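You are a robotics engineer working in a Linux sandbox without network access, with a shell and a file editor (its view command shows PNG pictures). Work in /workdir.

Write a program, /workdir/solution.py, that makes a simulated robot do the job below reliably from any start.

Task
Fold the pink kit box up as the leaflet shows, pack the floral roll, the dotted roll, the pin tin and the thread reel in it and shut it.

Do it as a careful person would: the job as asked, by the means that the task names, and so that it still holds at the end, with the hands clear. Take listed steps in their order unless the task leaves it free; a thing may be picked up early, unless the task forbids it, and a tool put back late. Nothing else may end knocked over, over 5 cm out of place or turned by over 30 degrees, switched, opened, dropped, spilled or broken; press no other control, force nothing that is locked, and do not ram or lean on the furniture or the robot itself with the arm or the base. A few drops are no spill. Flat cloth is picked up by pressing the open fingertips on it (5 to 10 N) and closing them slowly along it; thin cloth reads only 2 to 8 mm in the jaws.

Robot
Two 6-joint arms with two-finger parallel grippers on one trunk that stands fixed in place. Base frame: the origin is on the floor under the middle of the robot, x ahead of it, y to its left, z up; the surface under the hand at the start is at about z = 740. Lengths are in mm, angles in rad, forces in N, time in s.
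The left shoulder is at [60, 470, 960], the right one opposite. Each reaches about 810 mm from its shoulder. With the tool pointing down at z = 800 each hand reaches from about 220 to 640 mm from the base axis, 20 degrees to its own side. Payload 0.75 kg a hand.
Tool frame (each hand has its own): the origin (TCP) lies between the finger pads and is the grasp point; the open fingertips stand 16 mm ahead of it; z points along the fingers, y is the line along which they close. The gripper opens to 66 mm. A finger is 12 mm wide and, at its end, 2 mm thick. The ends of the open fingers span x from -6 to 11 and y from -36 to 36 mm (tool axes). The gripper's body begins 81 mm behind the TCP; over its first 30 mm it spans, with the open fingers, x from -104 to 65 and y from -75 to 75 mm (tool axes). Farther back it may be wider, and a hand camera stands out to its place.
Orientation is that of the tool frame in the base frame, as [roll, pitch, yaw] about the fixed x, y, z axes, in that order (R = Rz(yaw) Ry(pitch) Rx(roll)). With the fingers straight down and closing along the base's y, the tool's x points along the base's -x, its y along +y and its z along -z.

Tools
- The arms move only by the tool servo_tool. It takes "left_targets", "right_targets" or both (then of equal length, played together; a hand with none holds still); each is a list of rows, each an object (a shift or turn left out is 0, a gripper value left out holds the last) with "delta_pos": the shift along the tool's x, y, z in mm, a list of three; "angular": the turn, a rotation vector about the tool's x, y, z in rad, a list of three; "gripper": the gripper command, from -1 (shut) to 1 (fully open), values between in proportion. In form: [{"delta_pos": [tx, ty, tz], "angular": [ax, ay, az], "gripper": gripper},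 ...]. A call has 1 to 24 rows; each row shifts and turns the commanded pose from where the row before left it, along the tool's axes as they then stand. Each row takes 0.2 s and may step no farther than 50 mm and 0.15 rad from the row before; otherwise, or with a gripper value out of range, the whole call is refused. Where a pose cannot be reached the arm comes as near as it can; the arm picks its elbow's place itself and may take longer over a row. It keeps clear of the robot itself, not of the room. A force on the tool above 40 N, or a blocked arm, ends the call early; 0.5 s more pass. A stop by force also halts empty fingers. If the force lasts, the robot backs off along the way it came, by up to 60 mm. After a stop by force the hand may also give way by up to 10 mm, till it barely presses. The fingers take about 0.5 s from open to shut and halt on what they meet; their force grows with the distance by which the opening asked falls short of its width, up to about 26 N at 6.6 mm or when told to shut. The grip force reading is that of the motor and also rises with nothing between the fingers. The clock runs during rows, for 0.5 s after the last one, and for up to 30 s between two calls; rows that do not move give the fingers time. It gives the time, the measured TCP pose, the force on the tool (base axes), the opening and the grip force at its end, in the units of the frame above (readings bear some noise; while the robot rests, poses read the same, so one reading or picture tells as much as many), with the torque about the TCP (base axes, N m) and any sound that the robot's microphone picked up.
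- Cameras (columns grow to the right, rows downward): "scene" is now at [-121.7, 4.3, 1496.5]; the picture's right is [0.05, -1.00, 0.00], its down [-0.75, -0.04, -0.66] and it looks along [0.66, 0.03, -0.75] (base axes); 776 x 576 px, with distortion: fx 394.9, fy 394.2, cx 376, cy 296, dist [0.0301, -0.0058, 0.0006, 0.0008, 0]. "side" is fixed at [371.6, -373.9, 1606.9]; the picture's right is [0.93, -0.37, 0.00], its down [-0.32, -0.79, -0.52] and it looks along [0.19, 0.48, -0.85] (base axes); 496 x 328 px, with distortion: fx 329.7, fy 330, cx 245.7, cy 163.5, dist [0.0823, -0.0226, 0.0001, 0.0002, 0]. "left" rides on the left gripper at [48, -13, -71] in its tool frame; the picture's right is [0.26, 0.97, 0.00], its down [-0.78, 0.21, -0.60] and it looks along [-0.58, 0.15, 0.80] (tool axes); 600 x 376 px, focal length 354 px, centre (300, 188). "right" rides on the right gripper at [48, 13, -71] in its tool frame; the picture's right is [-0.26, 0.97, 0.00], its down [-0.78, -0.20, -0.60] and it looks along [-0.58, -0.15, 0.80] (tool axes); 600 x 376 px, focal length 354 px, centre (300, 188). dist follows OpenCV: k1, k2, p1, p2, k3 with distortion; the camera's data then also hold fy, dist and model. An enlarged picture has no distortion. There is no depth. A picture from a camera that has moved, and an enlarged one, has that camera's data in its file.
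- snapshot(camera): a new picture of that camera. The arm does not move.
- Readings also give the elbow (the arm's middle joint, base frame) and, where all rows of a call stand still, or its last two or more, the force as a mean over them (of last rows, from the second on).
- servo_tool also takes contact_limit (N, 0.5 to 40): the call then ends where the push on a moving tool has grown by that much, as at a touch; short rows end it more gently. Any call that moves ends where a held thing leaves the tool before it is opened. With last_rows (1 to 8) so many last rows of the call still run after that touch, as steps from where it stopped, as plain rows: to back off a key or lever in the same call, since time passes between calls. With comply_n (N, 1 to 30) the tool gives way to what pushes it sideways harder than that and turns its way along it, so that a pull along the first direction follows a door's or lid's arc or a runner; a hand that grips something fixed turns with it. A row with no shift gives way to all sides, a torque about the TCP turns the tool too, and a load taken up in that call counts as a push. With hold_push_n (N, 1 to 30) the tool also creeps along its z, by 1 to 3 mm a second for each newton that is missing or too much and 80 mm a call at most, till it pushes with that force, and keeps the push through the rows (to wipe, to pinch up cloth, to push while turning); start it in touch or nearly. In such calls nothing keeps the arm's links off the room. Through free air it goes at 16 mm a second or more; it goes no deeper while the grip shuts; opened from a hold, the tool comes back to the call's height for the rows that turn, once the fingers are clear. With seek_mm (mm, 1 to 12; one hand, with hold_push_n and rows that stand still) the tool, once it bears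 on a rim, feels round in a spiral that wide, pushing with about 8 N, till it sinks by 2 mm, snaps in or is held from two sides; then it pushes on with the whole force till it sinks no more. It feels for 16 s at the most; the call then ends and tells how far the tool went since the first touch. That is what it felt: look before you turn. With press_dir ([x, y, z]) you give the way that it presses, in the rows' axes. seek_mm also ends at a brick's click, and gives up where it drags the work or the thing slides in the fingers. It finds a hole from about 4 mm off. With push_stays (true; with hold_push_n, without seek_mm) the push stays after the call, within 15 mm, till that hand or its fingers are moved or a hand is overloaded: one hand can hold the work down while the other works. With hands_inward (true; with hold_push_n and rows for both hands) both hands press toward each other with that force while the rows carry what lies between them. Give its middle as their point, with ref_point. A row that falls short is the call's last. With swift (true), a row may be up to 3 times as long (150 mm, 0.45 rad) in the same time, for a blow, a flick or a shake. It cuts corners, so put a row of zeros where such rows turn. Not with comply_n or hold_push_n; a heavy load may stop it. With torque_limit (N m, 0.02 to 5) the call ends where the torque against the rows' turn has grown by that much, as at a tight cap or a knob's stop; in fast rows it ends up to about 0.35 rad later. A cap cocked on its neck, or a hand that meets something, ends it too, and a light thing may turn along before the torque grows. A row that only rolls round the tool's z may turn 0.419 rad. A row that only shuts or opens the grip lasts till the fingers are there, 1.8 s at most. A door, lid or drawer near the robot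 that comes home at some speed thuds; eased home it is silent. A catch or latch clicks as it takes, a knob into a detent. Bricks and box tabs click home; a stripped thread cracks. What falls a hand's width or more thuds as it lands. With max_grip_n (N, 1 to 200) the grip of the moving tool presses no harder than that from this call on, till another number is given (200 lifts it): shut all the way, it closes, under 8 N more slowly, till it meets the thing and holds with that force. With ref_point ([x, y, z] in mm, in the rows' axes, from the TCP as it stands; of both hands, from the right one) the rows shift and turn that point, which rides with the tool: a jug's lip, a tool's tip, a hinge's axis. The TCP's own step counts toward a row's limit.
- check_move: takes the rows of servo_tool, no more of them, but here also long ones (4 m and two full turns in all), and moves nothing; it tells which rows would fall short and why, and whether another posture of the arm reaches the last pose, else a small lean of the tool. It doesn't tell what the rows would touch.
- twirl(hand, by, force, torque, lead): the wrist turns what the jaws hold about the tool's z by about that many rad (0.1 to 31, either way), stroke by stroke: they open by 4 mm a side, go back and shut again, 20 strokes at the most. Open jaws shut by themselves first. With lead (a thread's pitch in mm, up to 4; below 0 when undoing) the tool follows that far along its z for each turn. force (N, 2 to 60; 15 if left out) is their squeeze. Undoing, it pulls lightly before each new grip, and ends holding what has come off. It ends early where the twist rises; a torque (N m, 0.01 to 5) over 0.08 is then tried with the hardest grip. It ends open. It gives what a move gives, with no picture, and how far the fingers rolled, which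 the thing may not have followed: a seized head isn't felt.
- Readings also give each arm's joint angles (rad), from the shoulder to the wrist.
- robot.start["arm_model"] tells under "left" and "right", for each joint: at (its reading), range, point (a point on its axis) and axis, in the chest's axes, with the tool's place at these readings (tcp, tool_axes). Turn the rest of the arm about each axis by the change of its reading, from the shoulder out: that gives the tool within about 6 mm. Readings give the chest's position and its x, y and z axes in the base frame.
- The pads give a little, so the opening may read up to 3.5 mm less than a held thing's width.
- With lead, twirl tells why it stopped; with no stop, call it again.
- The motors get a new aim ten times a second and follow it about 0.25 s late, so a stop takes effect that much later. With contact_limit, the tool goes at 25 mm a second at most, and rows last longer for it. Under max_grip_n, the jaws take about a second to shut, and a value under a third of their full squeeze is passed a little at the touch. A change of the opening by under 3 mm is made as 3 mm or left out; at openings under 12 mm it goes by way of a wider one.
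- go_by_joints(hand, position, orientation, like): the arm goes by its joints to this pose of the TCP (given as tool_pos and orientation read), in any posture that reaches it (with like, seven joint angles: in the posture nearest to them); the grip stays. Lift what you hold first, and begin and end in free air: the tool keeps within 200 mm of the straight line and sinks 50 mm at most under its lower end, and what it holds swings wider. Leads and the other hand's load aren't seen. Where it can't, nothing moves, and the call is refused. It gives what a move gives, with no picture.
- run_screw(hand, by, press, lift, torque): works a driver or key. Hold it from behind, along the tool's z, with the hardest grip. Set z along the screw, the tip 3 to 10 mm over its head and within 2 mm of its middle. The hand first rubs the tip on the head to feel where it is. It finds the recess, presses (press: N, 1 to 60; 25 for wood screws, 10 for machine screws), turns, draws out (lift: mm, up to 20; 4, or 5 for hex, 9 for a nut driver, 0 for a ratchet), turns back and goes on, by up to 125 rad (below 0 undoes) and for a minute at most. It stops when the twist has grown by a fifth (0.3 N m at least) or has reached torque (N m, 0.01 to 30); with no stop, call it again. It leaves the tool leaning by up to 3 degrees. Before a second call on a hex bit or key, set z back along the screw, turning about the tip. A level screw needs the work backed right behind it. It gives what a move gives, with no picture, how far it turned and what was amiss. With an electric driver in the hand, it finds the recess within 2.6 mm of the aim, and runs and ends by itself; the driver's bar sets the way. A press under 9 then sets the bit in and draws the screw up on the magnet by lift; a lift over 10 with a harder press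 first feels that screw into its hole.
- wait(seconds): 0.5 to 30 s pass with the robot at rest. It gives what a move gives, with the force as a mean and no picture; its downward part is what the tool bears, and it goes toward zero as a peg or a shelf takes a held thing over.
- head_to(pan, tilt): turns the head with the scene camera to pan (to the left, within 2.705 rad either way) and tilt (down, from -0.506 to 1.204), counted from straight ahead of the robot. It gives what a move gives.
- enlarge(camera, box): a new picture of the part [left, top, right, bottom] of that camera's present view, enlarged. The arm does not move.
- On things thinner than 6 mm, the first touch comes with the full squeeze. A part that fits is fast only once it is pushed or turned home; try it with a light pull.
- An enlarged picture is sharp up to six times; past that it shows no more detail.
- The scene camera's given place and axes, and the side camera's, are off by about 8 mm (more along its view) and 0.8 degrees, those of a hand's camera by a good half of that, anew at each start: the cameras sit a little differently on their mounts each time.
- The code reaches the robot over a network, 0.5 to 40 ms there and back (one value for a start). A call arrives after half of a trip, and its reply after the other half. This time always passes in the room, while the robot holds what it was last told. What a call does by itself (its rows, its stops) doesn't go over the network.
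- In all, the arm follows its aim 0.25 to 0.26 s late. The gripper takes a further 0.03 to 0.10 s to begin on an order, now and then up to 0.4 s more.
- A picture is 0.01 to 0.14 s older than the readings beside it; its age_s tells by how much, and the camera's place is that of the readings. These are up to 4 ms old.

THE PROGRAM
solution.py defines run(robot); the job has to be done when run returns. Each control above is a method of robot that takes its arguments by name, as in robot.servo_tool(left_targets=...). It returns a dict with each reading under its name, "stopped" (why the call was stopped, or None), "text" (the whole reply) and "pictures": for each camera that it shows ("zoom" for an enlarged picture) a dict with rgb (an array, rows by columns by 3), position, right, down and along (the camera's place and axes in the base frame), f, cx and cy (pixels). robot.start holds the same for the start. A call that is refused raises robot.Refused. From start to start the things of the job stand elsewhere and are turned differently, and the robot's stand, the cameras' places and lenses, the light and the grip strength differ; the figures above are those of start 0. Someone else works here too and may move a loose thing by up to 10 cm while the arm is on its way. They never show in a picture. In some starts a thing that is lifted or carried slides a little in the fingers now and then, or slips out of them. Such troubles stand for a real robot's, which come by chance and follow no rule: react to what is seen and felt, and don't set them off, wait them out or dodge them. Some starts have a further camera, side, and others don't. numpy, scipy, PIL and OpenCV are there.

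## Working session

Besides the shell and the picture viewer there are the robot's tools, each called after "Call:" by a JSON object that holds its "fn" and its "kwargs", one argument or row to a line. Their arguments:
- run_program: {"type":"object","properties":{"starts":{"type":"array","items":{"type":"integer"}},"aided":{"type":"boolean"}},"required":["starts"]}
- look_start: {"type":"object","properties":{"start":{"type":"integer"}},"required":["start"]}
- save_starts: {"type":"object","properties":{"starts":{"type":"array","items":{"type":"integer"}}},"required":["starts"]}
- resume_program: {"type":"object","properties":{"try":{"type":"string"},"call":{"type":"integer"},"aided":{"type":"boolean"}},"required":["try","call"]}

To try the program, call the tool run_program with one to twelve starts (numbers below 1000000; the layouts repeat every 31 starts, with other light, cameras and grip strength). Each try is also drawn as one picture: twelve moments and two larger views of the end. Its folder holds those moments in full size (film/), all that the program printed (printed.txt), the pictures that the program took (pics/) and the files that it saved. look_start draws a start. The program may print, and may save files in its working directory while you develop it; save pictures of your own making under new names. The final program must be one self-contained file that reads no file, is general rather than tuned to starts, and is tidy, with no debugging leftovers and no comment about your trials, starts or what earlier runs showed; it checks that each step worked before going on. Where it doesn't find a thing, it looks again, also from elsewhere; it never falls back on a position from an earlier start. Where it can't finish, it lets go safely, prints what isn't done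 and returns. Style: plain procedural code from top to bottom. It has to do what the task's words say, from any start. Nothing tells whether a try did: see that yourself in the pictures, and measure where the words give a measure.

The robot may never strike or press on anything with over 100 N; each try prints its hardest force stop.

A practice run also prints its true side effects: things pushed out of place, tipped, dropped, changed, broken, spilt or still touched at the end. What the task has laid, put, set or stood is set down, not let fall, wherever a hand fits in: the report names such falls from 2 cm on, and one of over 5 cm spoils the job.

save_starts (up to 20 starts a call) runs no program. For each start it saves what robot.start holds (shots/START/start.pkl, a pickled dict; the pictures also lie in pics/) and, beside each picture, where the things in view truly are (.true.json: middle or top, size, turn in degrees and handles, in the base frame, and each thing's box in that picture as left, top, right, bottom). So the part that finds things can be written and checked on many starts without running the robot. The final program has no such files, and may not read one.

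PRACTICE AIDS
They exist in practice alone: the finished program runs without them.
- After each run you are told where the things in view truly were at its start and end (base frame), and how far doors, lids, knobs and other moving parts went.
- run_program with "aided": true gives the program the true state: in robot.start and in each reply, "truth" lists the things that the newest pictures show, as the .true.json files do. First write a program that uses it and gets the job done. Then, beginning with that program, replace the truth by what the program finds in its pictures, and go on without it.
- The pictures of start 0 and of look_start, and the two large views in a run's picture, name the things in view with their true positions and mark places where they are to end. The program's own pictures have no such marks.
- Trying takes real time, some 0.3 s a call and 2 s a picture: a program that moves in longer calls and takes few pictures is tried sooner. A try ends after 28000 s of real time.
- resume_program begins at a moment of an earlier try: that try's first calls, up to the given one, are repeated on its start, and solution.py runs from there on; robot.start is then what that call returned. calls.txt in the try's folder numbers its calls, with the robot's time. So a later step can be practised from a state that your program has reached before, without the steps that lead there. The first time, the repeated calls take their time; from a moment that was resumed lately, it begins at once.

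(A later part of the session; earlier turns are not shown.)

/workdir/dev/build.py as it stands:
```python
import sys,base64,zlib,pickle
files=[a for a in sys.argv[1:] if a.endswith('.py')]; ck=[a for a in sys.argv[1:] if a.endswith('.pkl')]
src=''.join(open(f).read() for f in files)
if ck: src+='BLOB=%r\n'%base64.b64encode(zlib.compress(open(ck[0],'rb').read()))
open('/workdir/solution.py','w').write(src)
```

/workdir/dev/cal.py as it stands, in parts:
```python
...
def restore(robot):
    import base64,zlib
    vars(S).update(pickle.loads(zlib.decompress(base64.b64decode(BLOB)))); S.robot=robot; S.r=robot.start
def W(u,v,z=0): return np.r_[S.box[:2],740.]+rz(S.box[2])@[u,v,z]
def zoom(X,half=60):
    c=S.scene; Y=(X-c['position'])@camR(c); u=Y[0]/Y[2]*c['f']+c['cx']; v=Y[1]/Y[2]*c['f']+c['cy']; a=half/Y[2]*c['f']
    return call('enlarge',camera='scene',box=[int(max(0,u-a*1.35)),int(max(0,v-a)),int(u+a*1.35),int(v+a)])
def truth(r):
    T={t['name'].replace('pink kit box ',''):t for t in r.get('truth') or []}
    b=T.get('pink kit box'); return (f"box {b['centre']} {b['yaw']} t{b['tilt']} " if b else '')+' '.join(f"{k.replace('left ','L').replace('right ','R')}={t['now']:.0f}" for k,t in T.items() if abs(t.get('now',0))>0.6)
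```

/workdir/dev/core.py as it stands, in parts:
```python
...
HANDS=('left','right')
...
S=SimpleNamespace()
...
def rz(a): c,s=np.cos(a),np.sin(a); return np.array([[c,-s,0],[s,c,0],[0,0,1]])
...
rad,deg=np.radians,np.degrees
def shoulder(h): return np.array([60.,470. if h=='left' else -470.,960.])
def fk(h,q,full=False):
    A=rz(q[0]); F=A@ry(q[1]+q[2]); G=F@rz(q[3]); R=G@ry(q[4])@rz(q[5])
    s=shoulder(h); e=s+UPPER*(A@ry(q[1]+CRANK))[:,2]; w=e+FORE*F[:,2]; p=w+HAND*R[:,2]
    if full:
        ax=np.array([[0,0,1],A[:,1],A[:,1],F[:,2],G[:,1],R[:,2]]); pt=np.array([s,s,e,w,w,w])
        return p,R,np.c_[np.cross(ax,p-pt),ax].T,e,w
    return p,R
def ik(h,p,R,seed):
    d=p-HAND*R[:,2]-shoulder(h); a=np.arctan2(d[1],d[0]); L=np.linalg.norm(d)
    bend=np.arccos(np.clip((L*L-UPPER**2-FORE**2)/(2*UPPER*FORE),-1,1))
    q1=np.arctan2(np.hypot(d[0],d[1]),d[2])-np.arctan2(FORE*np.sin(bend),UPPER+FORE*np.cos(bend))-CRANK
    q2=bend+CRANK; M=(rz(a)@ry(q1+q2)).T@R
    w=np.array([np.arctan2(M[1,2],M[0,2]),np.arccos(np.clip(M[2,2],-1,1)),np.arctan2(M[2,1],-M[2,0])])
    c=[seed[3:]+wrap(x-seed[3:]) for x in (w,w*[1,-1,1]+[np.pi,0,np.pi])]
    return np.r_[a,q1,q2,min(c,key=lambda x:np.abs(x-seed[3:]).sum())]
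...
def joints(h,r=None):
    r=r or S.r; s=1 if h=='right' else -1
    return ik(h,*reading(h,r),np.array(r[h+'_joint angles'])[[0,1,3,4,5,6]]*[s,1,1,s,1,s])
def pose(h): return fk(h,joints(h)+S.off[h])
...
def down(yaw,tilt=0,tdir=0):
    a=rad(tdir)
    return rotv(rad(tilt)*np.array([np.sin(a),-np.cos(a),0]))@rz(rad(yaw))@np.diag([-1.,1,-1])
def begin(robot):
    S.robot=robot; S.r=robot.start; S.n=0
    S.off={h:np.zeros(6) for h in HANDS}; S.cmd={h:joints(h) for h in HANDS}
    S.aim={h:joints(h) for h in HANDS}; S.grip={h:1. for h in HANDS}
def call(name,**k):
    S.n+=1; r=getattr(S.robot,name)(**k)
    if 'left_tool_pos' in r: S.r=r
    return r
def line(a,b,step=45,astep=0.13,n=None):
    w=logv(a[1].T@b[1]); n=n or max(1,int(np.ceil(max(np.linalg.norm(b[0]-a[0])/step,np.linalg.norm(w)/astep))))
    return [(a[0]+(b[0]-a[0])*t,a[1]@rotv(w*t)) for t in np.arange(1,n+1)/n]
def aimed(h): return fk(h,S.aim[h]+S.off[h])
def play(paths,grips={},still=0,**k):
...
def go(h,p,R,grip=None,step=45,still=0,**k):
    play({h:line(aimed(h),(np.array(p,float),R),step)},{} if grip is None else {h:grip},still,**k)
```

Call:
{"fn": "run_program", "kwargs": {
  "starts": [27],
  "aided": true
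}}

```text
start 27: the program ran to its end; ended at 46 s after 35 calls; force stops 0; side effects: none; picture: runs/007_start27/film.png
truly, at the start (base frame, mm): pink kit box middle [315.0, 170.0, 741.0], turned -102.0 degrees; floral roll middle [422.0, -86.0, 754.0], turned 93.0 degrees; pink kit box inside top [316.0, 169.0, 743.0], turned -102.0 degrees; dotted roll middle [441.0, -198.0, 754.0], turned 52.0 degrees; pin tin middle [305.0, -154.0, 750.0], turned -84.0 degrees; thread reel middle [305.0, -61.0, 757.0], turned 176.0 degrees; pink kit box right back ear middle [385.0, 28.0, 741.0], turned to 0.0 degrees (shut 90.0, open 0.0); pink kit box right side middle [289.0, 48.0, 741.0], turned to 0.0 degrees (shut 90.0, open 0.0); pink kit box back wall middle [412.0, 149.0, 741.0], turned to -0.0 degrees (shut 90.0, open 0.0); pink kit box front wall middle [218.0, 191.0, 741.0], turned to -0.0 degrees (shut 90.0, open 0.0); pink kit box right lid wing middle [483.0, 17.0, 741.0], turned to 0.0 degrees (shut 90.0, open 0.0); pink kit box wall top middle [192.0, 196.0, 741.0], turned to -0.0 degrees (shut 90.0, open 0.0); pink kit box left side middle [341.0, 291.0, 741.0], turned to 0.0 degrees (shut 90.0, open 0.0); pink kit box right front ear middle [189.0, 70.0, 741.0], turned to -0.0 degrees (shut 90.0, open 0.0); pink kit box inner wall middle [168.0, 201.0, 741.0], turned to -0.0 degrees (shut 90.0, open 0.0); pink kit box left back ear middle [437.0, 270.0, 741.0], turned to 0.0 degrees (shut 90.0, open 0.0)
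truly, at the end (base frame, mm): pink kit box middle [315.0, 170.0, 741.0], turned -102.0 degrees; floral roll middle [422.0, -86.0, 754.0], turned 93.0 degrees; pink kit box inside top [316.0, 169.0, 743.0], turned -102.0 degrees; dotted roll middle [441.0, -198.0, 754.0], turned 52.0 degrees; pin tin middle [305.0, -154.0, 750.0], turned -84.0 degrees; thread reel middle [305.0, -61.0, 757.0], turned 176.0 degrees; pink kit box right back ear middle [385.0, 28.0, 741.0], turned to 0.0 degrees (shut 90.0, open 0.0); pink kit box right side middle [289.0, 48.0, 741.0], turned to 0.0 degrees (shut 90.0, open 0.0); pink kit box right lid wing middle [483.0, 17.0, 741.0], turned to 0.0 degrees (shut 90.0, open 0.0); pink kit box left side middle [341.0, 291.0, 741.0], turned to 0.0 degrees (shut 90.0, open 0.0); pink kit box left front ear middle [241.0, 312.0, 741.0], turned to -0.0 degrees (shut 90.0, open 0.0); pink kit box right front ear middle [189.0, 70.0, 741.0], turned to -0.0 degrees (shut 90.0, open 0.0); pink kit box left back ear middle [437.0, 270.0, 741.0], turned to 0.0 degrees (shut 90.0, open 0.0); pink kit box back wall middle [412.0, 149.0, 741.0], turned to -0.0 degrees (shut 90.0, open 0.0); pink kit box lid middle [504.0, 129.0, 741.0], turned to 0.0 degrees (shut 90.0, open 0.0); pink kit box front wall middle [218.0, 191.0, 741.0], turned to -0.0 degrees (shut 90.0, open 0.0)
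truly, parts that move: pink kit box right back ear turns from 90 (shut) to 0 (open) degrees: 0 at the start, 0 to 0 on the way, 0 at the end; pink kit box right side turns from 90 (shut) to 0 (open) degrees: 0 at the start, 0 to 0 on the way, 0 at the end; pink kit box back wall turns from 90 (shut) to 0 (open) degrees: -0 at the start, -0 to -0 on the way, -0 at the end; pink kit box front wall turns from 90 (shut) to 0 (open) degrees: -0 at the start, -0 to -0 on the way, -0 at the end; pink kit box right lid wing turns from 90 (shut) to 0 (open) degrees: 0 at the start, 0 to 0 on the way, 0 at the end; pink kit box wall top turns from 90 (shut) to 0 (open) degrees: -0 at the start, -0 to -0 on the way, -0 at the end; pink kit box left side turns from 90 (shut) to 0 (open) degrees: 0 at the start, 0 to 0 on the way, 0 at the end; pink kit box right front ear turns from 90 (shut) to 0 (open) degrees: -0 at the start, -0 to -0 on the way, -0 at the end
[1.5 2.3 1.8 3.8 6.1 3.3 3.2 3.4 1.7 1.7 2.9 1.9 2.7 3.3 3.4] [312.3 170.3] -101.59396550079418
[ 0.97  0.07  0.09 -1.48  1.02  1.66] [ 3.06 -2.45 -4.23] [-0.12 -0.18  0.23]
[ 1.96  0.16 -0.38 -4.29 -1.07  0.81] [14.09  5.55 -7.73] [-0.01  0.29  0.09]
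checkpoint cal call 35
```

```bash
cd /workdir/dev; cp ../runs/007_start27/ck_cal.pkl ck27.pkl
cat > e5.py <<'EOF'
def B(X): return rz(S.box[2]).T@(X-np.r_[S.box[:2],740.])
def run(robot):
    restore(robot); yaw=deg(S.box[2])
    Rh=down(yaw+180,25,yaw+180); th=np.array([3.2,0,16])
    go('right',W(10,0,60)-Rh@th,Rh); go('right',W(10,0,-22)-Rh@th,Rh,step=10,still=2)
    p,R=pose('right'); print('hold',B(p+R@th),S.r['right_force'])
    R=down(yaw+90,45,yaw); tip=np.array([3.2,35.5,16])
    def to(u,z,pic=False,step=5):
        go('left',W(u,0,z)-R@tip,R,step=step,still=1); p,R1=pose('left'); s=''
        f=rz(S.box[2]).T@S.r['left_force']
        if pic: s=truth(zoom(W(-120,0,20),90))
        print((u,z),B(p+R1@tip),f,s)
    to(-165,40,step=45); to(-165,5); to(-165,-5); to(-165,-12,True)
    for u in (-155,-148,-144,-140,-136): to(u,-12,u>-141)
    for u,z in ((-136,-4),(-136,3),(-136,8),(-136,14),(-134,20),(-130,28),(-124,36)): to(u,z,True)
    to(-170,40,True)
EOF
python3 build.py core.py vis1.py cal.py e5.py ck27.pkl
```

```text
(no output)
```

Call:
{"fn": "resume_program", "kwargs": {
  "try": "runs/007_start27",
  "call": 35,
  "aided": true
}}

```text
start 27: the program ran to its end; ended at 73 s after 30 calls; force stops 1, the hardest at 44 N; side effects: kit box is still touched; picture: runs/008_start27/film.png
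truly, at the start (base frame, mm): pink kit box middle [315.0, 170.0, 741.0], turned -102.0 degrees; floral roll middle [422.0, -86.0, 754.0], turned 93.0 degrees; pink kit box inside top [316.0, 169.0, 743.0], turned -102.0 degrees; dotted roll middle [441.0, -198.0, 754.0], turned 52.0 degrees; pin tin middle [305.0, -154.0, 750.0], turned -84.0 degrees; thread reel middle [305.0, -61.0, 757.0], turned 176.0 degrees; pink kit box right back ear middle [385.0, 28.0, 741.0], turned to 0.0 degrees (shut 90.0, open 0.0); pink kit box right side middle [289.0, 48.0, 741.0], turned to 0.0 degrees (shut 90.0, open 0.0); pink kit box back wall middle [412.0, 149.0, 741.0], turned to -0.0 degrees (shut 90.0, open 0.0); pink kit box front wall middle [218.0, 191.0, 741.0], turned to -0.0 degrees (shut 90.0, open 0.0); pink kit box right lid wing middle [483.0, 17.0, 741.0], turned to 0.0 degrees (shut 90.0, open 0.0); pink kit box wall top middle [192.0, 196.0, 741.0], turned to -0.0 degrees (shut 90.0, open 0.0); pink kit box left side middle [341.0, 291.0, 741.0], turned to 0.0 degrees (shut 90.0, open 0.0); pink kit box right front ear middle [189.0, 70.0, 741.0], turned to -0.0 degrees (shut 90.0, open 0.0); pink kit box inner wall middle [168.0, 201.0, 741.0], turned to -0.0 degrees (shut 90.0, open 0.0); pink kit box left back ear middle [437.0, 270.0, 741.0], turned to 0.0 degrees (shut 90.0, open 0.0)
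truly, at the end (base frame, mm): pink kit box middle [318.0, 178.0, 741.0], turned -103.0 degrees; floral roll middle [422.0, -86.0, 754.0], turned 93.0 degrees; pink kit box inside top [319.0, 177.0, 743.0], turned -103.0 degrees; dotted roll middle [441.0, -198.0, 754.0], turned 52.0 degrees; pin tin middle [305.0, -154.0, 750.0], turned -84.0 degrees; thread reel middle [305.0, -61.0, 757.0], turned 176.0 degrees; pink kit box left side middle [345.0, 299.0, 742.0], turned to 0.8 degrees (shut 90.0, open 0.0); pink kit box back wall middle [415.0, 156.0, 741.0], turned to -0.0 degrees (shut 90.0, open 0.0); pink kit box front wall middle [221.0, 200.0, 742.0], turned to 0.0 degrees (shut 90.0, open 0.0); pink kit box right side middle [290.0, 57.0, 742.0], turned to 0.0 degrees (shut 90.0, open 0.0); pink kit box left front ear middle [246.0, 321.0, 742.0], turned to 0.0 degrees (shut 90.0, open 0.0); pink kit box wall top middle [196.0, 205.0, 742.0], turned to -0.0 degrees (shut 90.0, open 0.0); pink kit box left back ear middle [441.0, 277.0, 742.0], turned to 0.0 degrees (shut 90.0, open 0.0); pink kit box right back ear middle [387.0, 35.0, 742.0], turned to 0.0 degrees (shut 90.0, open 0.0); pink kit box right front ear middle [191.0, 79.0, 742.0], turned to 0.0 degrees (shut 90.0, open 0.0); pink kit box inner wall middle [171.0, 211.0, 742.0], turned to -0.0 degrees (shut 90.0, open 0.0)
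truly, parts that move: pink kit box right back ear turns from 90 (shut) to 0 (open) degrees: 0 at the start, 0 to 0 on the way, 0 at the end; pink kit box right side turns from 90 (shut) to 0 (open) degrees: 0 at the start, 0 to 0 on the way, 0 at the end; pink kit box back wall turns from 90 (shut) to 0 (open) degrees: -0 at the start, -0 to -0 on the way, -0 at the end; pink kit box front wall turns from 90 (shut) to 0 (open) degrees: -0 at the start, -0 to -0 on the way, 0 at the end; pink kit box right lid wing turns from 90 (shut) to 0 (open) degrees: 0 at the start, 0 to 0 on the way, 0 at the end; pink kit box wall top turns from 90 (shut) to 0 (open) degrees: -0 at the start, -0 to -0 on the way, -0 at the end; pink kit box left side turns from 90 (shut) to 0 (open) degrees: 0 at the start, 0 to 1.7 on the way, 0.8 at the end; pink kit box right front ear turns from 90 (shut) to 0 (open) degrees: -0 at the start, -0 to -0 on the way, 0 at the end
hold [2.8 5.7 7.7] [-3.7, -11.3, 14.3]
(-165, 40) [-164.    -0.6   41.5] [ 0.4 -3.7  3.6] 
(-165, 5) [-161.8   -1.2    7.1] [-0.6 -3.5  2.3] 
(-165, -5) [-161.4   -0.3   -1.4] [-2.4 -4.5  8.1] 
(-165, -12) [-161.9   -0.2   -2.1] [ -7.4 -10.9  26.5] box [317.0, 177.0, 741.0] -102.0 t0 
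(-155, -12) [-161.5    0.1   -2. ] [-16.5 -13.   30.2] 
STOP stopped in row 3 (left hand): the force on the tool passed its limit at 44 N (the readings are from after the stop); the commanded pose is now the measured one
(-148, -12) [-161.     0.3   -1.1] [ 0.9 -1.7  3.7] 
(-144, -12) [-160.4    1.9   -1.4] [-2.9  0.   4.4] 
(-140, -12) [-160.3    2.    -1.5] [-5.8 -2.3  6.5] box [318.0, 179.0, 741.0] -103.0 t0 
(-136, -12) [-156.5    3.9   -1.2] [-5.   1.5  2.8] box [318.0, 178.0, 742.0] -103.0 t0 
(-136, -4) [-156.2    3.1    2. ] [-3.6  2.6 -5.2] box [318.0, 178.0, 741.0] -103.0 t0 Lside=2
(-136, 3) [-152.     1.2    9.5] [-0.4  3.8 -4.3] box [318.0, 178.0, 741.0] -103.0 t0 Lside=1
(-136, 8) [-151.6    0.9   14.1] [-0.3  3.7 -4.8] box [318.0, 178.0, 741.0] -103.0 t0 Lside=1
(-136, 14) [-151.6    0.9   20.6] [-0.4  3.3 -4.4] box [318.0, 178.0, 741.0] -103.0 t0 Lside=1
(-134, 20) [-150.7    1.1   26.4] [-1.   3.2 -3.5] box [318.0, 178.0, 741.0] -103.0 t0 Lside=1
(-130, 28) [-147.4    1.2   34.4] [-1.5  3.2 -4. ] box [318.0, 178.0, 741.0] -103.0 t0 Lside=1
(-124, 36) [-141.1    1.5   43.1] [-2.3  3.6 -3.5] box [318.0, 178.0, 741.0] -103.0 t0 Lside=1
(-170, 40) [-181.6   -5.    45.5] [ 1.5 -0.4 -3.4] box [318.0, 178.0, 741.0] -103.0 t0 Lside=1
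```

```bash
cd /workdir/dev; cat > e6.py <<'EOF'
def run(robot):
    restore(robot); log=[]; h='left'; rng=np.random.default_rng(0)
    th=np.array([3.2,0,16])
    for X,R in (((330,400),down(0)),((340,400),down(-10,40,-100)),((480,400),down(40,20,90)),((600,380),down(-60,25,0)),((450,330),down(0,20,180))):
        X=np.r_[X,740.]; go(h,X+[0,0,50]-R@th,R,grip=-1); go(h,X+[0,0,8]-R@th,R,step=20)
        for d in [(0,0,4),(0,0,0),(0,0,-3),(0,0,-6),(0,0,-9),(3,0,-9),(-3,0,-9),(0,4,-9),(0,-4,-9),(0,0,-6),(0,0,-3),(0,0,0),(0,0,3),(0,0,6),(0,0,10)]:
            go(h,X+d-R@th,R,still=2); p,R1=pose(h)
            log.append((S.cmd[h],joints(h),np.array(S.r[h+'_force']),np.array(S.r[h+'_ft_torque']),p+R1@th-X,d))
        go(h,X+[0,0,50]-R@th,R)
    pickle.dump(log,open('log.pkl','wb'))
EOF
python3 build.py core.py vis1.py cal.py e6.py ck27.pkl
```

```text
(no output)
```

Call:
{"fn": "resume_program", "kwargs": {
  "try": "runs/007_start27",
  "call": 35
}}

```text
start 27: the program ran to its end; ended at 151 s after 90 calls; force stops 0; side effects: none; picture: runs/009_start27/film.png
truly, at the start (base frame, mm): pink kit box middle [315.0, 170.0, 741.0], turned -102.0 degrees; floral roll middle [422.0, -86.0, 754.0], turned 93.0 degrees; pink kit box inside top [316.0, 169.0, 743.0], turned -102.0 degrees; dotted roll middle [441.0, -198.0, 754.0], turned 52.0 degrees; pin tin middle [305.0, -154.0, 750.0], turned -84.0 degrees; thread reel middle [305.0, -61.0, 757.0], turned 176.0 degrees; pink kit box right back ear middle [385.0, 28.0, 741.0], turned to 0.0 degrees (shut 90.0, open 0.0); pink kit box right side middle [289.0, 48.0, 741.0], turned to 0.0 degrees (shut 90.0, open 0.0); pink kit box back wall middle [412.0, 149.0, 741.0], turned to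 -0.0 degrees (shut 90.0, open 0.0); pink kit box front wall middle [218.0, 191.0, 741.0], turned to -0.0 degrees (shut 90.0, open 0.0); pink kit box right lid wing middle [483.0, 17.0, 741.0], turned to 0.0 degrees (shut 90.0, open 0.0); pink kit box wall top middle [192.0, 196.0, 741.0], turned to -0.0 degrees (shut 90.0, open 0.0); pink kit box left side middle [341.0, 291.0, 741.0], turned to 0.0 degrees (shut 90.0, open 0.0); pink kit box right front ear middle [189.0, 70.0, 741.0], turned to -0.0 degrees (shut 90.0, open 0.0); pink kit box inner wall middle [168.0, 201.0, 741.0], turned to -0.0 degrees (shut 90.0, open 0.0); pink kit box left back ear middle [437.0, 270.0, 741.0], turned to 0.0 degrees (shut 90.0, open 0.0)
truly, at the end (base frame, mm): pink kit box middle [315.0, 170.0, 741.0], turned -102.0 degrees; floral roll middle [422.0, -86.0, 754.0], turned 93.0 degrees; pink kit box inside top [316.0, 169.0, 743.0], turned -102.0 degrees; dotted roll middle [441.0, -198.0, 754.0], turned 52.0 degrees; pin tin middle [305.0, -154.0, 750.0], turned -84.0 degrees; thread reel middle [305.0, -61.0, 757.0], turned 176.0 degrees; pink kit box left back ear middle [437.0, 270.0, 741.0], turned to 0.0 degrees (shut 90.0, open 0.0); pink kit box left lid wing middle [531.0, 240.0, 741.0], turned to 0.0 degrees (shut 90.0, open 0.0); pink kit box left side middle [341.0, 291.0, 741.0], turned to 0.0 degrees (shut 90.0, open 0.0); pink kit box back wall middle [412.0, 149.0, 741.0], turned to -0.0 degrees (shut 90.0, open 0.0); pink kit box right back ear middle [385.0, 28.0, 741.0], turned to 0.0 degrees (shut 90.0, open 0.0); pink kit box lid middle [504.0, 129.0, 741.0], turned to 0.0 degrees (shut 90.0, open 0.0); pink kit box right side middle [289.0, 48.0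, 741.0], turned to 0.0 degrees (shut 90.0, open 0.0); pink kit box left front ear middle [241.0, 312.0, 741.0], turned to -0.0 degrees (shut 90.0, open 0.0); pink kit box right lid wing middle [483.0, 17.0, 741.0], turned to 0.0 degrees (shut 90.0, open 0.0); pink kit box lid flap middle [591.0, 110.0, 741.0], turned to 0.0 degrees (shut 90.0, open 0.0)
truly, parts that move: pink kit box right back ear turns from 90 (shut) to 0 (open) degrees: 0 at the start, 0 to 0 on the way, 0 at the end; pink kit box right side turns from 90 (shut) to 0 (open) degrees: 0 at the start, 0 to 0 on the way, 0 at the end; pink kit box back wall turns from 90 (shut) to 0 (open) degrees: -0 at the start, -0 to -0 on the way, -0 at the end; pink kit box front wall turns from 90 (shut) to 0 (open) degrees: -0 at the start, -0 to -0 on the way, -0 at the end; pink kit box right lid wing turns from 90 (shut) to 0 (open) degrees: 0 at the start, 0 to 0 on the way, 0 at the end; pink kit box wall top turns from 90 (shut) to 0 (open) degrees: -0 at the start, -0 to -0 on the way, -0 at the end; pink kit box left side turns from 90 (shut) to 0 (open) degrees: 0 at the start, 0 to 0 on the way, 0 at the end; pink kit box right front ear turns from 90 (shut) to 0 (open) degrees: -0 at the start, -0 to -0 on the way, -0 at the end
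```

```bash
cd /workdir/dev; python3 - <<'EOF'
from core import *
log=pickle.load(open('../runs/009_start27/log.pkl','rb')); h='left'
c,q,F,T,X,D=[np.array([l[i] for l in log]) for i in range(6)]
e=c-q
for i in list(range(15))+list(range(45,60)): print(D[i],X[i],F[i],T[i]*100,e[i]*1000, (fk(h,q[i],True)[2][:3].T@F[i])/100)
J=[fk(h,x,True)[2] for x in q]
np.set_printoptions(precision=2)
for name in ('pinv','first3','full'):
    def res(x):
        o=[]
        for j,ei,f in zip(J,e,F):
            t=-x[:6]*(ei-x[6:]/1000); Jv=j[:3].T/1000
            o.append((np.linalg.pinv(Jv)@t if name=='pinv' else np.linalg.solve(Jv[:3],t[:3]) if name=='first3' else np.linalg.solve(np.c_[Jv,j[3:].T],t)[:3])-f)
        return np.r_[np.concatenate(o),x[6:]/5,(x[3:6]-20)/100]
    s=least_squares(res,np.r_[100,100,100,20,20,20,np.zeros(6)]); print(name,s.x,np.std(s.fun[:-9]))
print([X[i*15+4] for i in range(5)])
EOF
```

```text
[0 0 4] [ 5.1 -4.1  6.9] [1.1 0.2 3.7] [-1.  7. -2.] [  1.5   5.6   9.7  23.9   0.2 -14.5] [  1.4 -12.8 -10.1   0.4  -2.3   0. ]
[0 0 0] [ 3.8 -4.3  2.4] [0.9 0.3 1.9] [ 1.  4. -3.] [  2.6   4.7   8.2  26.2  -1.4 -15.5] [ 1.5 -7.1 -6.4  0.4 -1.7 -0. ]
[ 0  0 -3] [ 3.9 -4.7 -0.7] [ 1.1 -0.8  2.1] [ 0.  6. -6.] [  4.7   4.9   7.2  24.8   1.4 -12.1] [-1.4 -8.7 -8.9 -0.4 -2.7  0. ]
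[ 0  0 -6] [ 3.9 -4.5 -1.2] [-1.8  2.2 12.6] [ 5. 26. -2.] [  4.4  14.6   5.2  23.4  -4.4 -10.2] [  4.8 -31.9  -6.5   1.3   3.7   0. ]
[ 0  0 -9] [ 4.1 -4.5 -1.3] [-3.9  2.  24.1] [ 7. 41. -5.] [  4.2  24.8   5.5  23.4 -14.9 -10.4] [  2.6 -61.4 -13.2   0.7   6.8  -0. ]
[ 3  0 -9] [ 4.1 -4.4 -1.3] [-8.4  3.8 27. ] [ 2. 26.  0.] [ 6.5 29.5 -5.5 23.4 -8.7 -8.1] [  4.1 -60.    5.4   1.1  16.3  -0. ]
[-3  0 -9] [ 4.1 -4.5 -1.3] [-3.7  3.8 28.6] [10. 54. -9.] [  1.5  22.6  10.5  23.7 -10.4 -14.3] [  7.8 -73.9 -18.2   2.1   6.7   0. ]
[ 0  4 -9] [ 4.1 -4.4 -1.3] [-6.5  0.2 28.1] [ 7. 31.  6.] [17.6 25.7  3.2 23.8 -6.2  0.6] [ -4.5 -68.9  -9.3  -1.2  10.2  -0. ]
[ 0 -4 -9] [ 4.1 -4.6 -1.2] [-7.1  6.8 26. ] [  6.  23. -11.] [ -8.   28.4  -2.2  19.4  -6.  -13.9] [ 13.5 -58.    4.7   3.7  15.2   0. ]
[ 0  0 -6] [ 4.  -4.6 -1.1] [-1.2  1.7 15.4] [ 6. 18.  2.] [ 5.6 16.2  2.5 20.1  0.6 -1. ] [  3.8 -41.5 -13.8   1.1   2.    0. ]
[ 0  0 -3] [ 3.8 -4.6 -1. ] [3.2 1.2 4.2] [ 1. -1.  5.] [ 5.4  5.6  3.2 21.2  9.6 -6.2] [  5.9 -17.9 -18.8   1.6  -5.8   0. ]
[0 0 0] [ 1.1 -4.3 -0.8] [ 2.2 -0.4 -1. ] [ 1. -4. -1.] [ 5.6 -4.3  3.  24.3  7.6 -6.7] [ 0.6 -1.7 -9.1  0.2 -4.4  0. ]
[0 0 3] [-0.6 -3.7 -0.3] [ 3.2 -0.4 -4.9] [-1. -3.  3.] [  5.8 -12.8   2.3  21.9   9.1  -4.3] [ 1.4  7.6 -8.3  0.4 -6.2  0. ]
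[0 0 6] [-0.6 -3.7  2.5] [ 4.  -1.2 -3.2] [ 2. -6.  2.] [  5.6 -13.8   3.   22.6   8.6  -5.1] [ -0.2   0.8 -15.1  -0.1  -8.2  -0. ]
[ 0  0 10] [-1.3 -3.6  6.9] [ 3.2 -0.7 -4.2] [ 3. -5.  1.] [  5.1 -11.9   1.9  24.    5.8  -8.9] [ 0.5  5.6 -9.3  0.2 -6.4 -0. ]
[0 0 4] [-3.9 -3.9  3.1] [-2.6  1.3  2. ] [ 4.  4. -1.] [ 7.4  3.1 -6.7 10.1 -5.1  2.4] [ 4.2 -5.3  4.9  0.4  3.7  0. ]
[0 0 0] [-4.2 -3.8  0.1] [-8.   2.2  5.9] [ 7. 12.  3.] [  7.3   5.5  -6.1  13.  -10.6  -1.3] [  3.3 -15.3  14.4  -0.   10.2  -0. ]
[ 0  0 -3] [-3.2 -3.7  0. ] [-8.9  2.1  9. ] [11. 20.  6.] [  7.4  10.8  -5.7  10.2 -12.4   1.7] [  1.8 -30.5   8.3   0.1   9.1  -0. ]
[ 0  0 -6] [-2.5 -3.7 -0.2] [-13.3   2.3  12.8] [15. 29.  7.] [  8.2  16.7  -7.1   3.5 -13.5  10.9] [ -1.7 -42.5  13.6  -0.6  13.2   0. ]
[ 0  0 -9] [-1.5 -3.9 -0.3] [-16.4   2.6  17.6] [21. 33. 11.] [  8.2  21.   -2.9   8.9 -21.7   5. ] [ -3.4 -62.6  10.9  -0.6  14.7  -0. ]
[ 3  0 -9] [ 2.  -4.5 -0.3] [-17.    3.3  17.8] [18. 21. 13.] [  9.1  20.6  -4.    4.9 -16.5  10.8] [ -0.3 -62.8  12.5  -0.3  15.9  -0. ]
[-3  0 -9] [ 2.3 -4.7 -0.1] [-2.6  0.1 12.8] [18. 17. 11.] [ 4.8 10.7 13.4 17.3 -8.2 -7.1] [ -2.2 -65.2 -29.2   1.   -6.4  -0. ]
[ 0  4 -9] [ 2.1 -4.7 -0.1] [-7.   0.4 14. ] [18. 20.  8.] [ 11.8  15.7   3.8  25.2  -6.1 -14. ] [ -5.3 -63.  -16.    0.1  -0.1  -0. ]
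[ 0 -4 -9] [ 2.1 -4.8  0. ] [-8.1  1.6 11.4] [9. 2. 2.] [ -2.9  19.   -2.5  27.4  -3.4 -23.6] [  0.  -46.   -2.9   0.3   4.9   0. ]
[ 0  0 -6] [ 2.  -4.8  0. ] [-4.   1.4 10.6] [16. 10.  8.] [  4.5   9.9   3.7  25.   -2.7 -16.3] [  3.3 -49.7 -16.1   1.1  -1.2   0. ]
[ 0  0 -3] [ 2.  -4.8  0.2] [-3.6  0.3  5.1] [ 6. -8.  1.] [  4.5   2.8   7.   24.3  -1.6 -16.1] [ -2.2 -20.8  -1.8  -0.1   1.9   0. ]
[0 0 0] [ 2.  -5.   0.4] [0.6 0.3 2.4] [ -3. -12.  -3.] [  4.1  -3.8   8.4  26.4   3.2 -19.9] [  2.3 -14.2  -9.3   0.6  -2.7   0. ]
[0 0 3] [ 1.  -4.8  0.6] [ 3.5 -1.1  0.6] [ -1. -11.   0.] [  4.2  -9.1   8.8  25.6   3.1 -18. ] [ -2.2 -10.7 -15.9   0.3  -7.1   0. ]
[0 0 6] [ 0.4 -4.7  0.5] [ 4.7 -0.9 -1.1] [-3. -9.  0.] [  4.4 -15.8  10.2  23.9   4.7 -14.8] [  0.2  -3.6 -15.1   0.5  -7.5  -0. ]
[ 0  0 10] [-2.2 -4.3  0.5] [ 5.6 -1.4 -2.3] [-1. -7.  1.] [  4.  -22.    9.8  30.8  -1.2 -21. ] [ -1.6   0.9 -15.4   0.3  -8.5  -0. ]
pinv [ 98.48 153.94 130.44  28.63 177.02  20.     9.2  -13.07   4.58  -2.87  -8.07   0.  ] 2.0733684892085513
first3 [ 79.66 168.28  82.73  20.    20.    20.     7.79 -10.01   2.99   0.     0.     0.  ] 2.9093282255883985
full [ 68.36 179.91  55.96  -4.95  75.28   8.27   7.23  -7.76   8.58  -1.62   8.39  -1.61] 2.6300402831318523
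[array([ 4.09, -4.5 , -1.29]), array([-1.39, -6.8 , -0.73]), array([-2.18, -2.11,  0.4 ]), array([-1.5 , -3.94, -0.29]), array([-1.43, -3.68,  0.7 ])]
```

```bash
cd /workdir/dev
python3 - <<'EOF'
s=open('core.py').read()
s=s.replace("def call(name","""def sync(h):
    p,R=fk(h,S.cmd[h]); call('go_by_joints',hand=h,position=p.tolist(),orientation=Rot.from_matrix(R).as_euler('xyz').tolist(),like=list(S.r[h+'_joint angles']))
def call(name""")
open('core.py','w').write(s)
EOF
cat > e3.py <<'EOF'
def run(robot):
    begin(robot); log=[]
    for h in HANDS: sync(h)
    rng=np.random.default_rng(1)
    for i in range(60):
        P={}
        for h,s in zip(HANDS,(1,-1)):
            if i%4==0:
                while 1:
                    T=(np.array([rng.uniform(300,520),s*rng.uniform(130,350),rng.uniform(850,880)]),down(rng.uniform(-90,90),rng.uniform(0,45),rng.uniform(0,360)))
                    q=ik(h,*T,S.aim[h])
                    if q[2]>0.8 and q[4]>.5 and abs(q[5])<2.6 and abs(q[3])<1.5: break
                P[h]=line(aimed(h),T)
            else:
                d=rng.choice([-1,1],6)*rng.uniform(0.035,0.05,6)
                P[h]=[fk(h,S.aim[h]+d*t) for t in (.25,.5,.75,1)]
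        q0={h:S.aim[h] for h in HANDS}
        play(P,still=2)
        log.append({h:(S.cmd[h],joints(h),q0[h]) for h in HANDS})
    pickle.dump(log,open('log.pkl','wb'))
EOF
python3 build.py core.py e3.py
```

```text
(no output)
```

Call:
{"fn": "run_program", "kwargs": {
  "starts": [0,35]
}}

```text
start 0: the program ran to its end; ended at 133 s after 62 calls; force stops 0; side effects: none; picture: runs/010_start0/film.png
truly, at the start (base frame, mm): pink kit box middle [550.0, 267.0, 741.0], turned 4.0 degrees; floral roll middle [587.0, -66.0, 754.0], turned -55.0 degrees; pink kit box inside top [550.0, 269.0, 743.0], turned 4.0 degrees; dotted roll middle [597.0, -192.0, 754.0], turned -45.0 degrees; pin tin middle [416.0, -183.0, 750.0], turned -107.0 degrees; thread reel middle [486.0, -79.0, 757.0], turned -180.0 degrees; pink kit box left side middle [426.0, 258.0, 741.0], turned to 0.0 degrees (shut 90.0, open 0.0); pink kit box left front ear middle [434.0, 156.0, 741.0], turned to -0.0 degrees (shut 90.0, open 0.0); pink kit box left back ear middle [419.0, 356.0, 741.0], turned to 0.0 degrees (shut 90.0, open 0.0); pink kit box front wall middle [557.0, 168.0, 741.0], turned to -0.0 degrees (shut 90.0, open 0.0); pink kit box wall top middle [559.0, 142.0, 741.0], turned to -0.0 degrees (shut 90.0, open 0.0); pink kit box inner wall middle [561.0, 117.0, 741.0], turned to 0.0 degrees (shut 90.0, open 0.0); pink kit box back wall middle [543.0, 366.0, 741.0], turned to -0.0 degrees (shut 90.0, open 0.0); pink kit box left lid wing middle [422.0, 454.0, 741.0], turned to 0.0 degrees (shut 90.0, open 0.0); pink kit box right side middle [674.0, 276.0, 741.0], turned to 0.0 degrees (shut 90.0, open 0.0); pink kit box lid middle [536.0,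 460.0, 741.0], turned to 0.0 degrees (shut 90.0, open 0.0)
truly, at the end (base frame, mm): pink kit box middle [550.0, 267.0, 741.0], turned 4.0 degrees; floral roll middle [587.0, -66.0, 754.0], turned -55.0 degrees; pink kit box inside top [550.0, 269.0, 743.0], turned 4.0 degrees; dotted roll middle [597.0, -192.0, 754.0], turned -45.0 degrees; pin tin middle [416.0, -183.0, 750.0], turned -107.0 degrees; thread reel middle [486.0, -79.0, 757.0], turned -180.0 degrees; pink kit box left front ear middle [434.0, 156.0, 741.0], turned to -0.0 degrees (shut 90.0, open 0.0); pink kit box left side middle [426.0, 258.0, 741.0], turned to 0.0 degrees (shut 90.0, open 0.0); pink kit box left back ear middle [419.0, 356.0, 741.0], turned to 0.0 degrees (shut 90.0, open 0.0); pink kit box front wall middle [557.0, 168.0, 741.0], turned to -0.0 degrees (shut 90.0, open 0.0); pink kit box wall top middle [559.0, 142.0, 741.0], turned to -0.0 degrees (shut 90.0, open 0.0); pink kit box inner wall middle [561.0, 117.0, 741.0], turned to 0.0 degrees (shut 90.0, open 0.0); pink kit box back wall middle [543.0, 366.0, 741.0], turned to -0.0 degrees (shut 90.0, open 0.0); pink kit box left lid wing middle [422.0, 454.0, 741.0], turned to 0.0 degrees (shut 90.0, open 0.0); pink kit box lid middle [536.0, 460.0, 741.0], turned to 0.0 degrees (shut 90.0, open 0.0); pink kit box right front ear middle [681.0, 174.0, 741.0], turned to -0.0 degrees (shut 90.0, open 0.0)
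truly, parts that move: pink kit box left side turns from 90 (shut) to 0 (open) degrees: 0 at the start, 0 to 0 on the way, 0 at the end; pink kit box left front ear turns from 90 (shut) to 0 (open) degrees: -0 at the start, -0 to -0 on the way, -0 at the end; pink kit box left back ear turns from 90 (shut) to 0 (open) degrees: 0 at the start, 0 to 0 on the way, 0 at the end; pink kit box front wall turns from 90 (shut) to 0 (open) degrees: -0 at the start, -0 to -0 on the way, -0 at the end; pink kit box wall top turns from 90 (shut) to 0 (open) degrees: -0 at the start, -0 to -0 on the way, -0 at the end; pink kit box inner wall turns from 90 (shut) to 0 (open) degrees: 0 at the start, 0 to 0 on the way, 0 at the end; pink kit box back wall turns from 90 (shut) to 0 (open) degrees: -0 at the start, -0 to -0 on the way, -0 at the end; pink kit box left lid wing turns from 90 (shut) to 0 (open) degrees: 0 at the start, 0 to 0 on the way, 0 at the end

start 35: the program ran to its end; ended at 132 s after 62 calls; force stops 0; side effects: none; picture: runs/010_start35/film.png
truly, at the start (base frame, mm): pink kit box middle [506.0, 218.0, 741.0], turned 0.0 degrees; floral roll middle [567.0, -110.0, 754.0], turned 72.0 degrees; pink kit box inside top [506.0, 220.0, 743.0], turned 0.0 degrees; dotted roll middle [536.0, -186.0, 754.0], turned 96.0 degrees; pin tin middle [434.0, -146.0, 750.0], turned -99.0 degrees; thread reel middle [371.0, -64.0, 757.0], turned -149.0 degrees; pink kit box left front ear middle [383.0, 116.0, 741.0], turned to -0.0 degrees (shut 90.0, open 0.0); pink kit box left side middle [382.0, 217.0, 741.0], turned to 0.0 degrees (shut 90.0, open 0.0); pink kit box wall top middle [508.0, 93.0, 741.0], turned to -0.0 degrees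 (shut 90.0, open 0.0); pink kit box front wall middle [507.0, 119.0, 741.0], turned to -0.0 degrees (shut 90.0, open 0.0); pink kit box inner wall middle [508.0, 68.0, 741.0], turned to 0.0 degrees (shut 90.0, open 0.0); pink kit box left back ear middle [382.0, 316.0, 741.0], turned to 0.0 degrees (shut 90.0, open 0.0); pink kit box back wall middle [506.0, 318.0, 741.0], turned to -0.0 degrees (shut 90.0, open 0.0); pink kit box right front ear middle [631.0, 118.0, 741.0], turned to -0.0 degrees (shut 90.0, open 0.0); pink kit box left lid wing middle [391.0, 414.0, 741.0], turned to 0.0 degrees (shut 90.0, open 0.0); pink kit box right side middle [631.0, 219.0, 741.0], turned to 0.0 degrees (shut 90.0, open 0.0)
truly, at the end (base frame, mm): pink kit box middle [506.0, 218.0, 741.0], turned 0.0 degrees; floral roll middle [567.0, -110.0, 754.0], turned 72.0 degrees; pink kit box inside top [506.0, 220.0, 743.0], turned 0.0 degrees; dotted roll middle [536.0, -186.0, 754.0], turned 96.0 degrees; pin tin middle [417.0, -168.0, 750.0], turned -88.0 degrees; thread reel middle [371.0, -64.0, 757.0], turned -149.0 degrees; pink kit box left side middle [382.0, 217.0, 741.0], turned to 0.0 degrees (shut 90.0, open 0.0); pink kit box left front ear middle [383.0, 116.0, 741.0], turned to -0.0 degrees (shut 90.0, open 0.0); pink kit box left back ear middle [382.0, 316.0, 741.0], turned to 0.0 degrees (shut 90.0, open 0.0); pink kit box front wall middle [507.0, 119.0, 741.0], turned to -0.0 degrees (shut 90.0, open 0.0); pink kit box wall top middle [508.0, 93.0, 741.0], turned to -0.0 degrees (shut 90.0, open 0.0); pink kit box inner wall middle [508.0, 68.0, 741.0], turned to 0.0 degrees (shut 90.0, open 0.0); pink kit box back wall middle [506.0, 318.0, 741.0], turned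 to -0.0 degrees (shut 90.0, open 0.0); pink kit box left lid wing middle [391.0, 414.0, 741.0], turned to 0.0 degrees (shut 90.0, open 0.0); pink kit box lid middle [505.0, 412.0, 741.0], turned to 0.0 degrees (shut 90.0, open 0.0); pink kit box right side middle [631.0, 219.0, 741.0], turned to 0.0 degrees (shut 90.0, open 0.0)
truly, parts that move: pink kit box left front ear turns from 90 (shut) to 0 (open) degrees: -0 at the start, -0 to -0 on the way, -0 at the end; pink kit box left side turns from 90 (shut) to 0 (open) degrees: 0 at the start, 0 to 0 on the way, 0 at the end; pink kit box wall top turns from 90 (shut) to 0 (open) degrees: -0 at the start, -0 to -0 on the way, -0 at the end; pink kit box front wall turns from 90 (shut) to 0 (open) degrees: -0 at the start, -0 to -0 on the way, -0 at the end; pink kit box inner wall turns from 90 (shut) to 0 (open) degrees: 0 at the start, 0 to 0 on the way, 0 at the end; pink kit box left back ear turns from 90 (shut) to 0 (open) degrees: 0 at the start, 0 to 0 on the way, 0 at the end; pink kit box back wall turns from 90 (shut) to 0 (open) degrees: -0 at the start, -0 to -0 on the way, -0 at the end; pink kit box right front ear turns from 90 (shut) to 0 (open) degrees: -0 at the start, -0 to -0 on the way, -0 at the end
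```

```bash
cd /workdir/dev; cat > a5.py <<'EOF'
from core import *
np.set_printoptions(precision=2)
def grav(h,q):
    p,R,J,e,w=fk(h,q,True); s=shoulder(h); ax=J[3:].T; pt=[s,s,e,w,w,w]
    com=[s+(e-s)*.65,e+(w-e)*.5,p+R@[-15,0,-115]]; ms=[.8,.9,.75]; tau=np.zeros(6)
    for j in range(6):
        for k in range(3):
            if j<=(1,3,5)[k]: tau[j]+=ax[j]@np.cross(com[k]-pt[j],[0,0,-9.81*ms[k]])/1000
    return tau
for run,h in [(r,h) for r in ('010_start0','010_start35') for h in HANDS]:
    log=pickle.load(open(f'../runs/{run}/log.pkl','rb'))
    c,q,q0=[np.array([l[h][i] for l in log]) for i in range(3)]
    e=(c-q)*1000; sg=np.sign(c-q0); G=np.array([grav(h,x) for x in q]); small=np.arange(60)%4>0
    print(run,h,'mean G',G.mean(0))
    for j in range(6):
        g=G[:,j]-(G[:,j].mean() if 0 else {1:4.5,2:3.5}.get(j,0))
        A=np.c_[sg[:,j],np.ones(60),sg[:,j]*(g if j in(1,2) else abs(g)),g]; ok=small
        y=np.linalg.lstsq(A[ok],e[ok,j],rcond=1e-3)[0]; r=A@y-e[:,j]; print('   ',j,y,np.std(r[ok]).round(1),np.std(r[~ok]).round(1), 'corr prev',np.corrcoef(r[1:],r[:-1])[0,1].round(2))
EOF
python3 a5.py
```

```text
010_start0 left mean G [ 0.    6.51  2.87 -0.1  -0.11  0.02]
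    0 [ 4.48 -1.97  0.    0.  ] 1.7 3.1 corr prev -0.03
    1 [  9.71 -12.74   0.93  -2.26] 1.8 6.9 corr prev 0.05
    2 [ 10.36 -11.56   4.24  -4.32] 2.7 6.3 corr prev -0.03
    3 [  1.08  -0.4    3.03 -10.58] 2.5 3.1 corr prev 0.13
    4 [  1.28   2.29   3.22 -10.27] 2.7 3.2 corr prev 0.03
    5 [  4.84  -1.54 -27.02 -25.18] 3.8 4.7 corr prev 0.14
010_start0 right mean G [ 0.    6.72  2.95  0.01 -0.02  0.  ]
    0 [4.92 0.04 0.   0.  ] 1.2 3.1 corr prev -0.06
    1 [  8.81 -13.27   1.23  -2.43] 2.1 4.5 corr prev 0.02
    2 [  6.58 -10.56  -0.42  -1.72] 3.6 4.4 corr prev 0.18
    3 [  2.83   1.34   0.01 -10.96] 2.8 3.6 corr prev 0.13
    4 [  1.7    2.13   3.13 -22.68] 3.6 4.1 corr prev 0.03
    5 [ 4.06 -0.32 24.63  3.9 ] 3.0 5.1 corr prev 0.2
010_start35 left mean G [ 0.    6.51  2.87 -0.1  -0.11  0.02]
    0 [ 4.83 -1.16  0.    0.  ] 1.7 2.8 corr prev 0.13
    1 [  8.11 -13.61   1.43  -1.64] 2.6 6.8 corr prev 0.08
    2 [  7.97 -14.59  -1.9   -6.2 ] 3.6 7.3 corr prev 0.13
    3 [ 3.79 -0.61 -5.42 -8.29] 2.3 3.7 corr prev 0.12
    4 [ 0.46  3.2  13.66 -2.37] 3.2 4.5 corr prev 0.05
    5 [ 4.5  -1.94 -9.25  7.59] 3.6 4.2 corr prev 0.33
010_start35 right mean G [ 0.    6.72  2.95  0.01 -0.02  0.  ]
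    0 [6.37 0.17 0.   0.  ] 1.9 3.6 corr prev -0.06
    1 [  8.77 -13.22   1.15  -2.17] 2.4 5.1 corr prev 0.02
    2 [  8.11 -11.65   0.6   -2.95] 2.6 5.3 corr prev -0.05
    3 [ 2.89  0.53 -7.24 -8.48] 2.9 1.8 corr prev 0.02
    4 [  1.78   1.73  -1.53 -13.76] 2.5 4.4 corr prev -0.06
    5 [ 3.14  0.5  45.29 13.69] 3.2 3.3 corr prev -0.15
```

```bash
cd /workdir/dev; cat > a6.py <<'EOF'
from core import *
exec(open('a5.py').read().split('for run')[0])
for run,h in [(r,h) for r in ('010_start0','010_start35') for h in HANDS]:
    log=pickle.load(open(f'../runs/{run}/log.pkl','rb'))
    c,q,q0=[np.array([l[h][i] for l in log]) for i in range(3)]
    e=(c-q)*1000; sg=np.sign(c-q0); G=np.array([grav(h,x) for x in q]); small=np.arange(60)%4>0
    d=np.array([5,4,7.5,2.5,1.8,4.3])+np.abs(G)*[0,1.15,0.2,0,0,0]
    m=sg*d-G*[0,2.03,3.85,10,12,0]
    r=e-m; X=np.array([fk(h,x,True)[2][:3]@ri/1000 for x,ri in zip(q,r)])
    print(run,h,r[small].mean(0),r[small].std(0),'tcp',X[small].mean(0),X[small].std(0),X[~small].std(0))
    print(np.round(np.corrcoef(r[small].T),1)[[1,2,3]].ravel())
    for j in range(6):
        A=np.c_[sg,np.ones(60)][small]; y=np.linalg.lstsq(A,r[small,j])[0]
        if run=='010_start0' and h=='left': print(j,y,np.std(A@y-r[small,j]))
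EOF
python3 a6.py
```

```text
010_start0 left [-1.96 -4.15  1.84 -0.21  2.18 -1.93] [1.81 1.77 2.84 2.6  2.73 3.84] tcp [-0.91 -0.32  1.32] [0.68 0.73 0.67] [1.57 1.47 2.32]
[-0.1  1.  -0.7 -0.1  0.6 -0.1 -0.  -0.7  1.   0.2 -0.6 -0.1 -0.2 -0.1  0.2  1.  -0.2 -0.5]
0 [-0.55  0.15  0.46 -0.63 -0.   -0.22 -2.08] 1.6138099984500842
1 [ 0.39 -0.03 -0.1   0.06  0.11 -0.55 -4.27] 1.6341216167951884
2 [-0.22 -0.41 -0.65  0.61 -1.03  0.83  2.07] 2.376813808282924
3 [-0.4  -0.41  0.22 -0.9  -0.44 -0.2  -0.54] 2.3359207238301285
4 [ 0.88  0.3   0.22  0.34 -0.3  -0.16  2.39] 2.5132265449452924
5 [-0.22  0.45  0.95  0.09  0.83 -0.1  -1.84] 3.61764684031984
010_start0 right [ 0.05 -5.04  1.91  1.38  2.32 -0.29] [1.25 2.21 3.94 2.79 3.69 3.04] tcp [-0.49 -0.09  1.73] [0.67 0.55 0.94] [1.33 0.95 1.95]
[-0.2  1.  -0.7  0.1  0.6 -0.   0.4 -0.7  1.  -0.2 -0.8  0.1 -0.6  0.1 -0.2  1.   0.1 -0.3]
010_start35 left [-1.15 -3.44  0.51 -0.75  2.57 -1.79] [1.66 2.63 3.88 2.4  3.35 3.58] tcp [-0.58 -0.22  1.32] [0.59 0.5  0.62] [1.63 1.28 2.08]
[ 0.1  1.  -0.8 -0.1  0.6  0.  -0.1 -0.8  1.   0.1 -0.8 -0.1 -0.4 -0.1  0.1  1.  -0.  -0.5]
010_start35 right [ 0.07 -4.46  1.32  0.49  1.78  0.48] [2.34 2.41 2.62 3.06 2.54 3.29] tcp [-0.34 -0.11  1.58] [0.59 0.88 1.29] [1.27 1.23 1.95]
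[-0.4  1.  -0.2  0.1  0.1  0.1  0.  -0.2  1.  -0.1 -0.7  0.  -0.5  0.1 -0.1  1.   0.1 -0.6]
```

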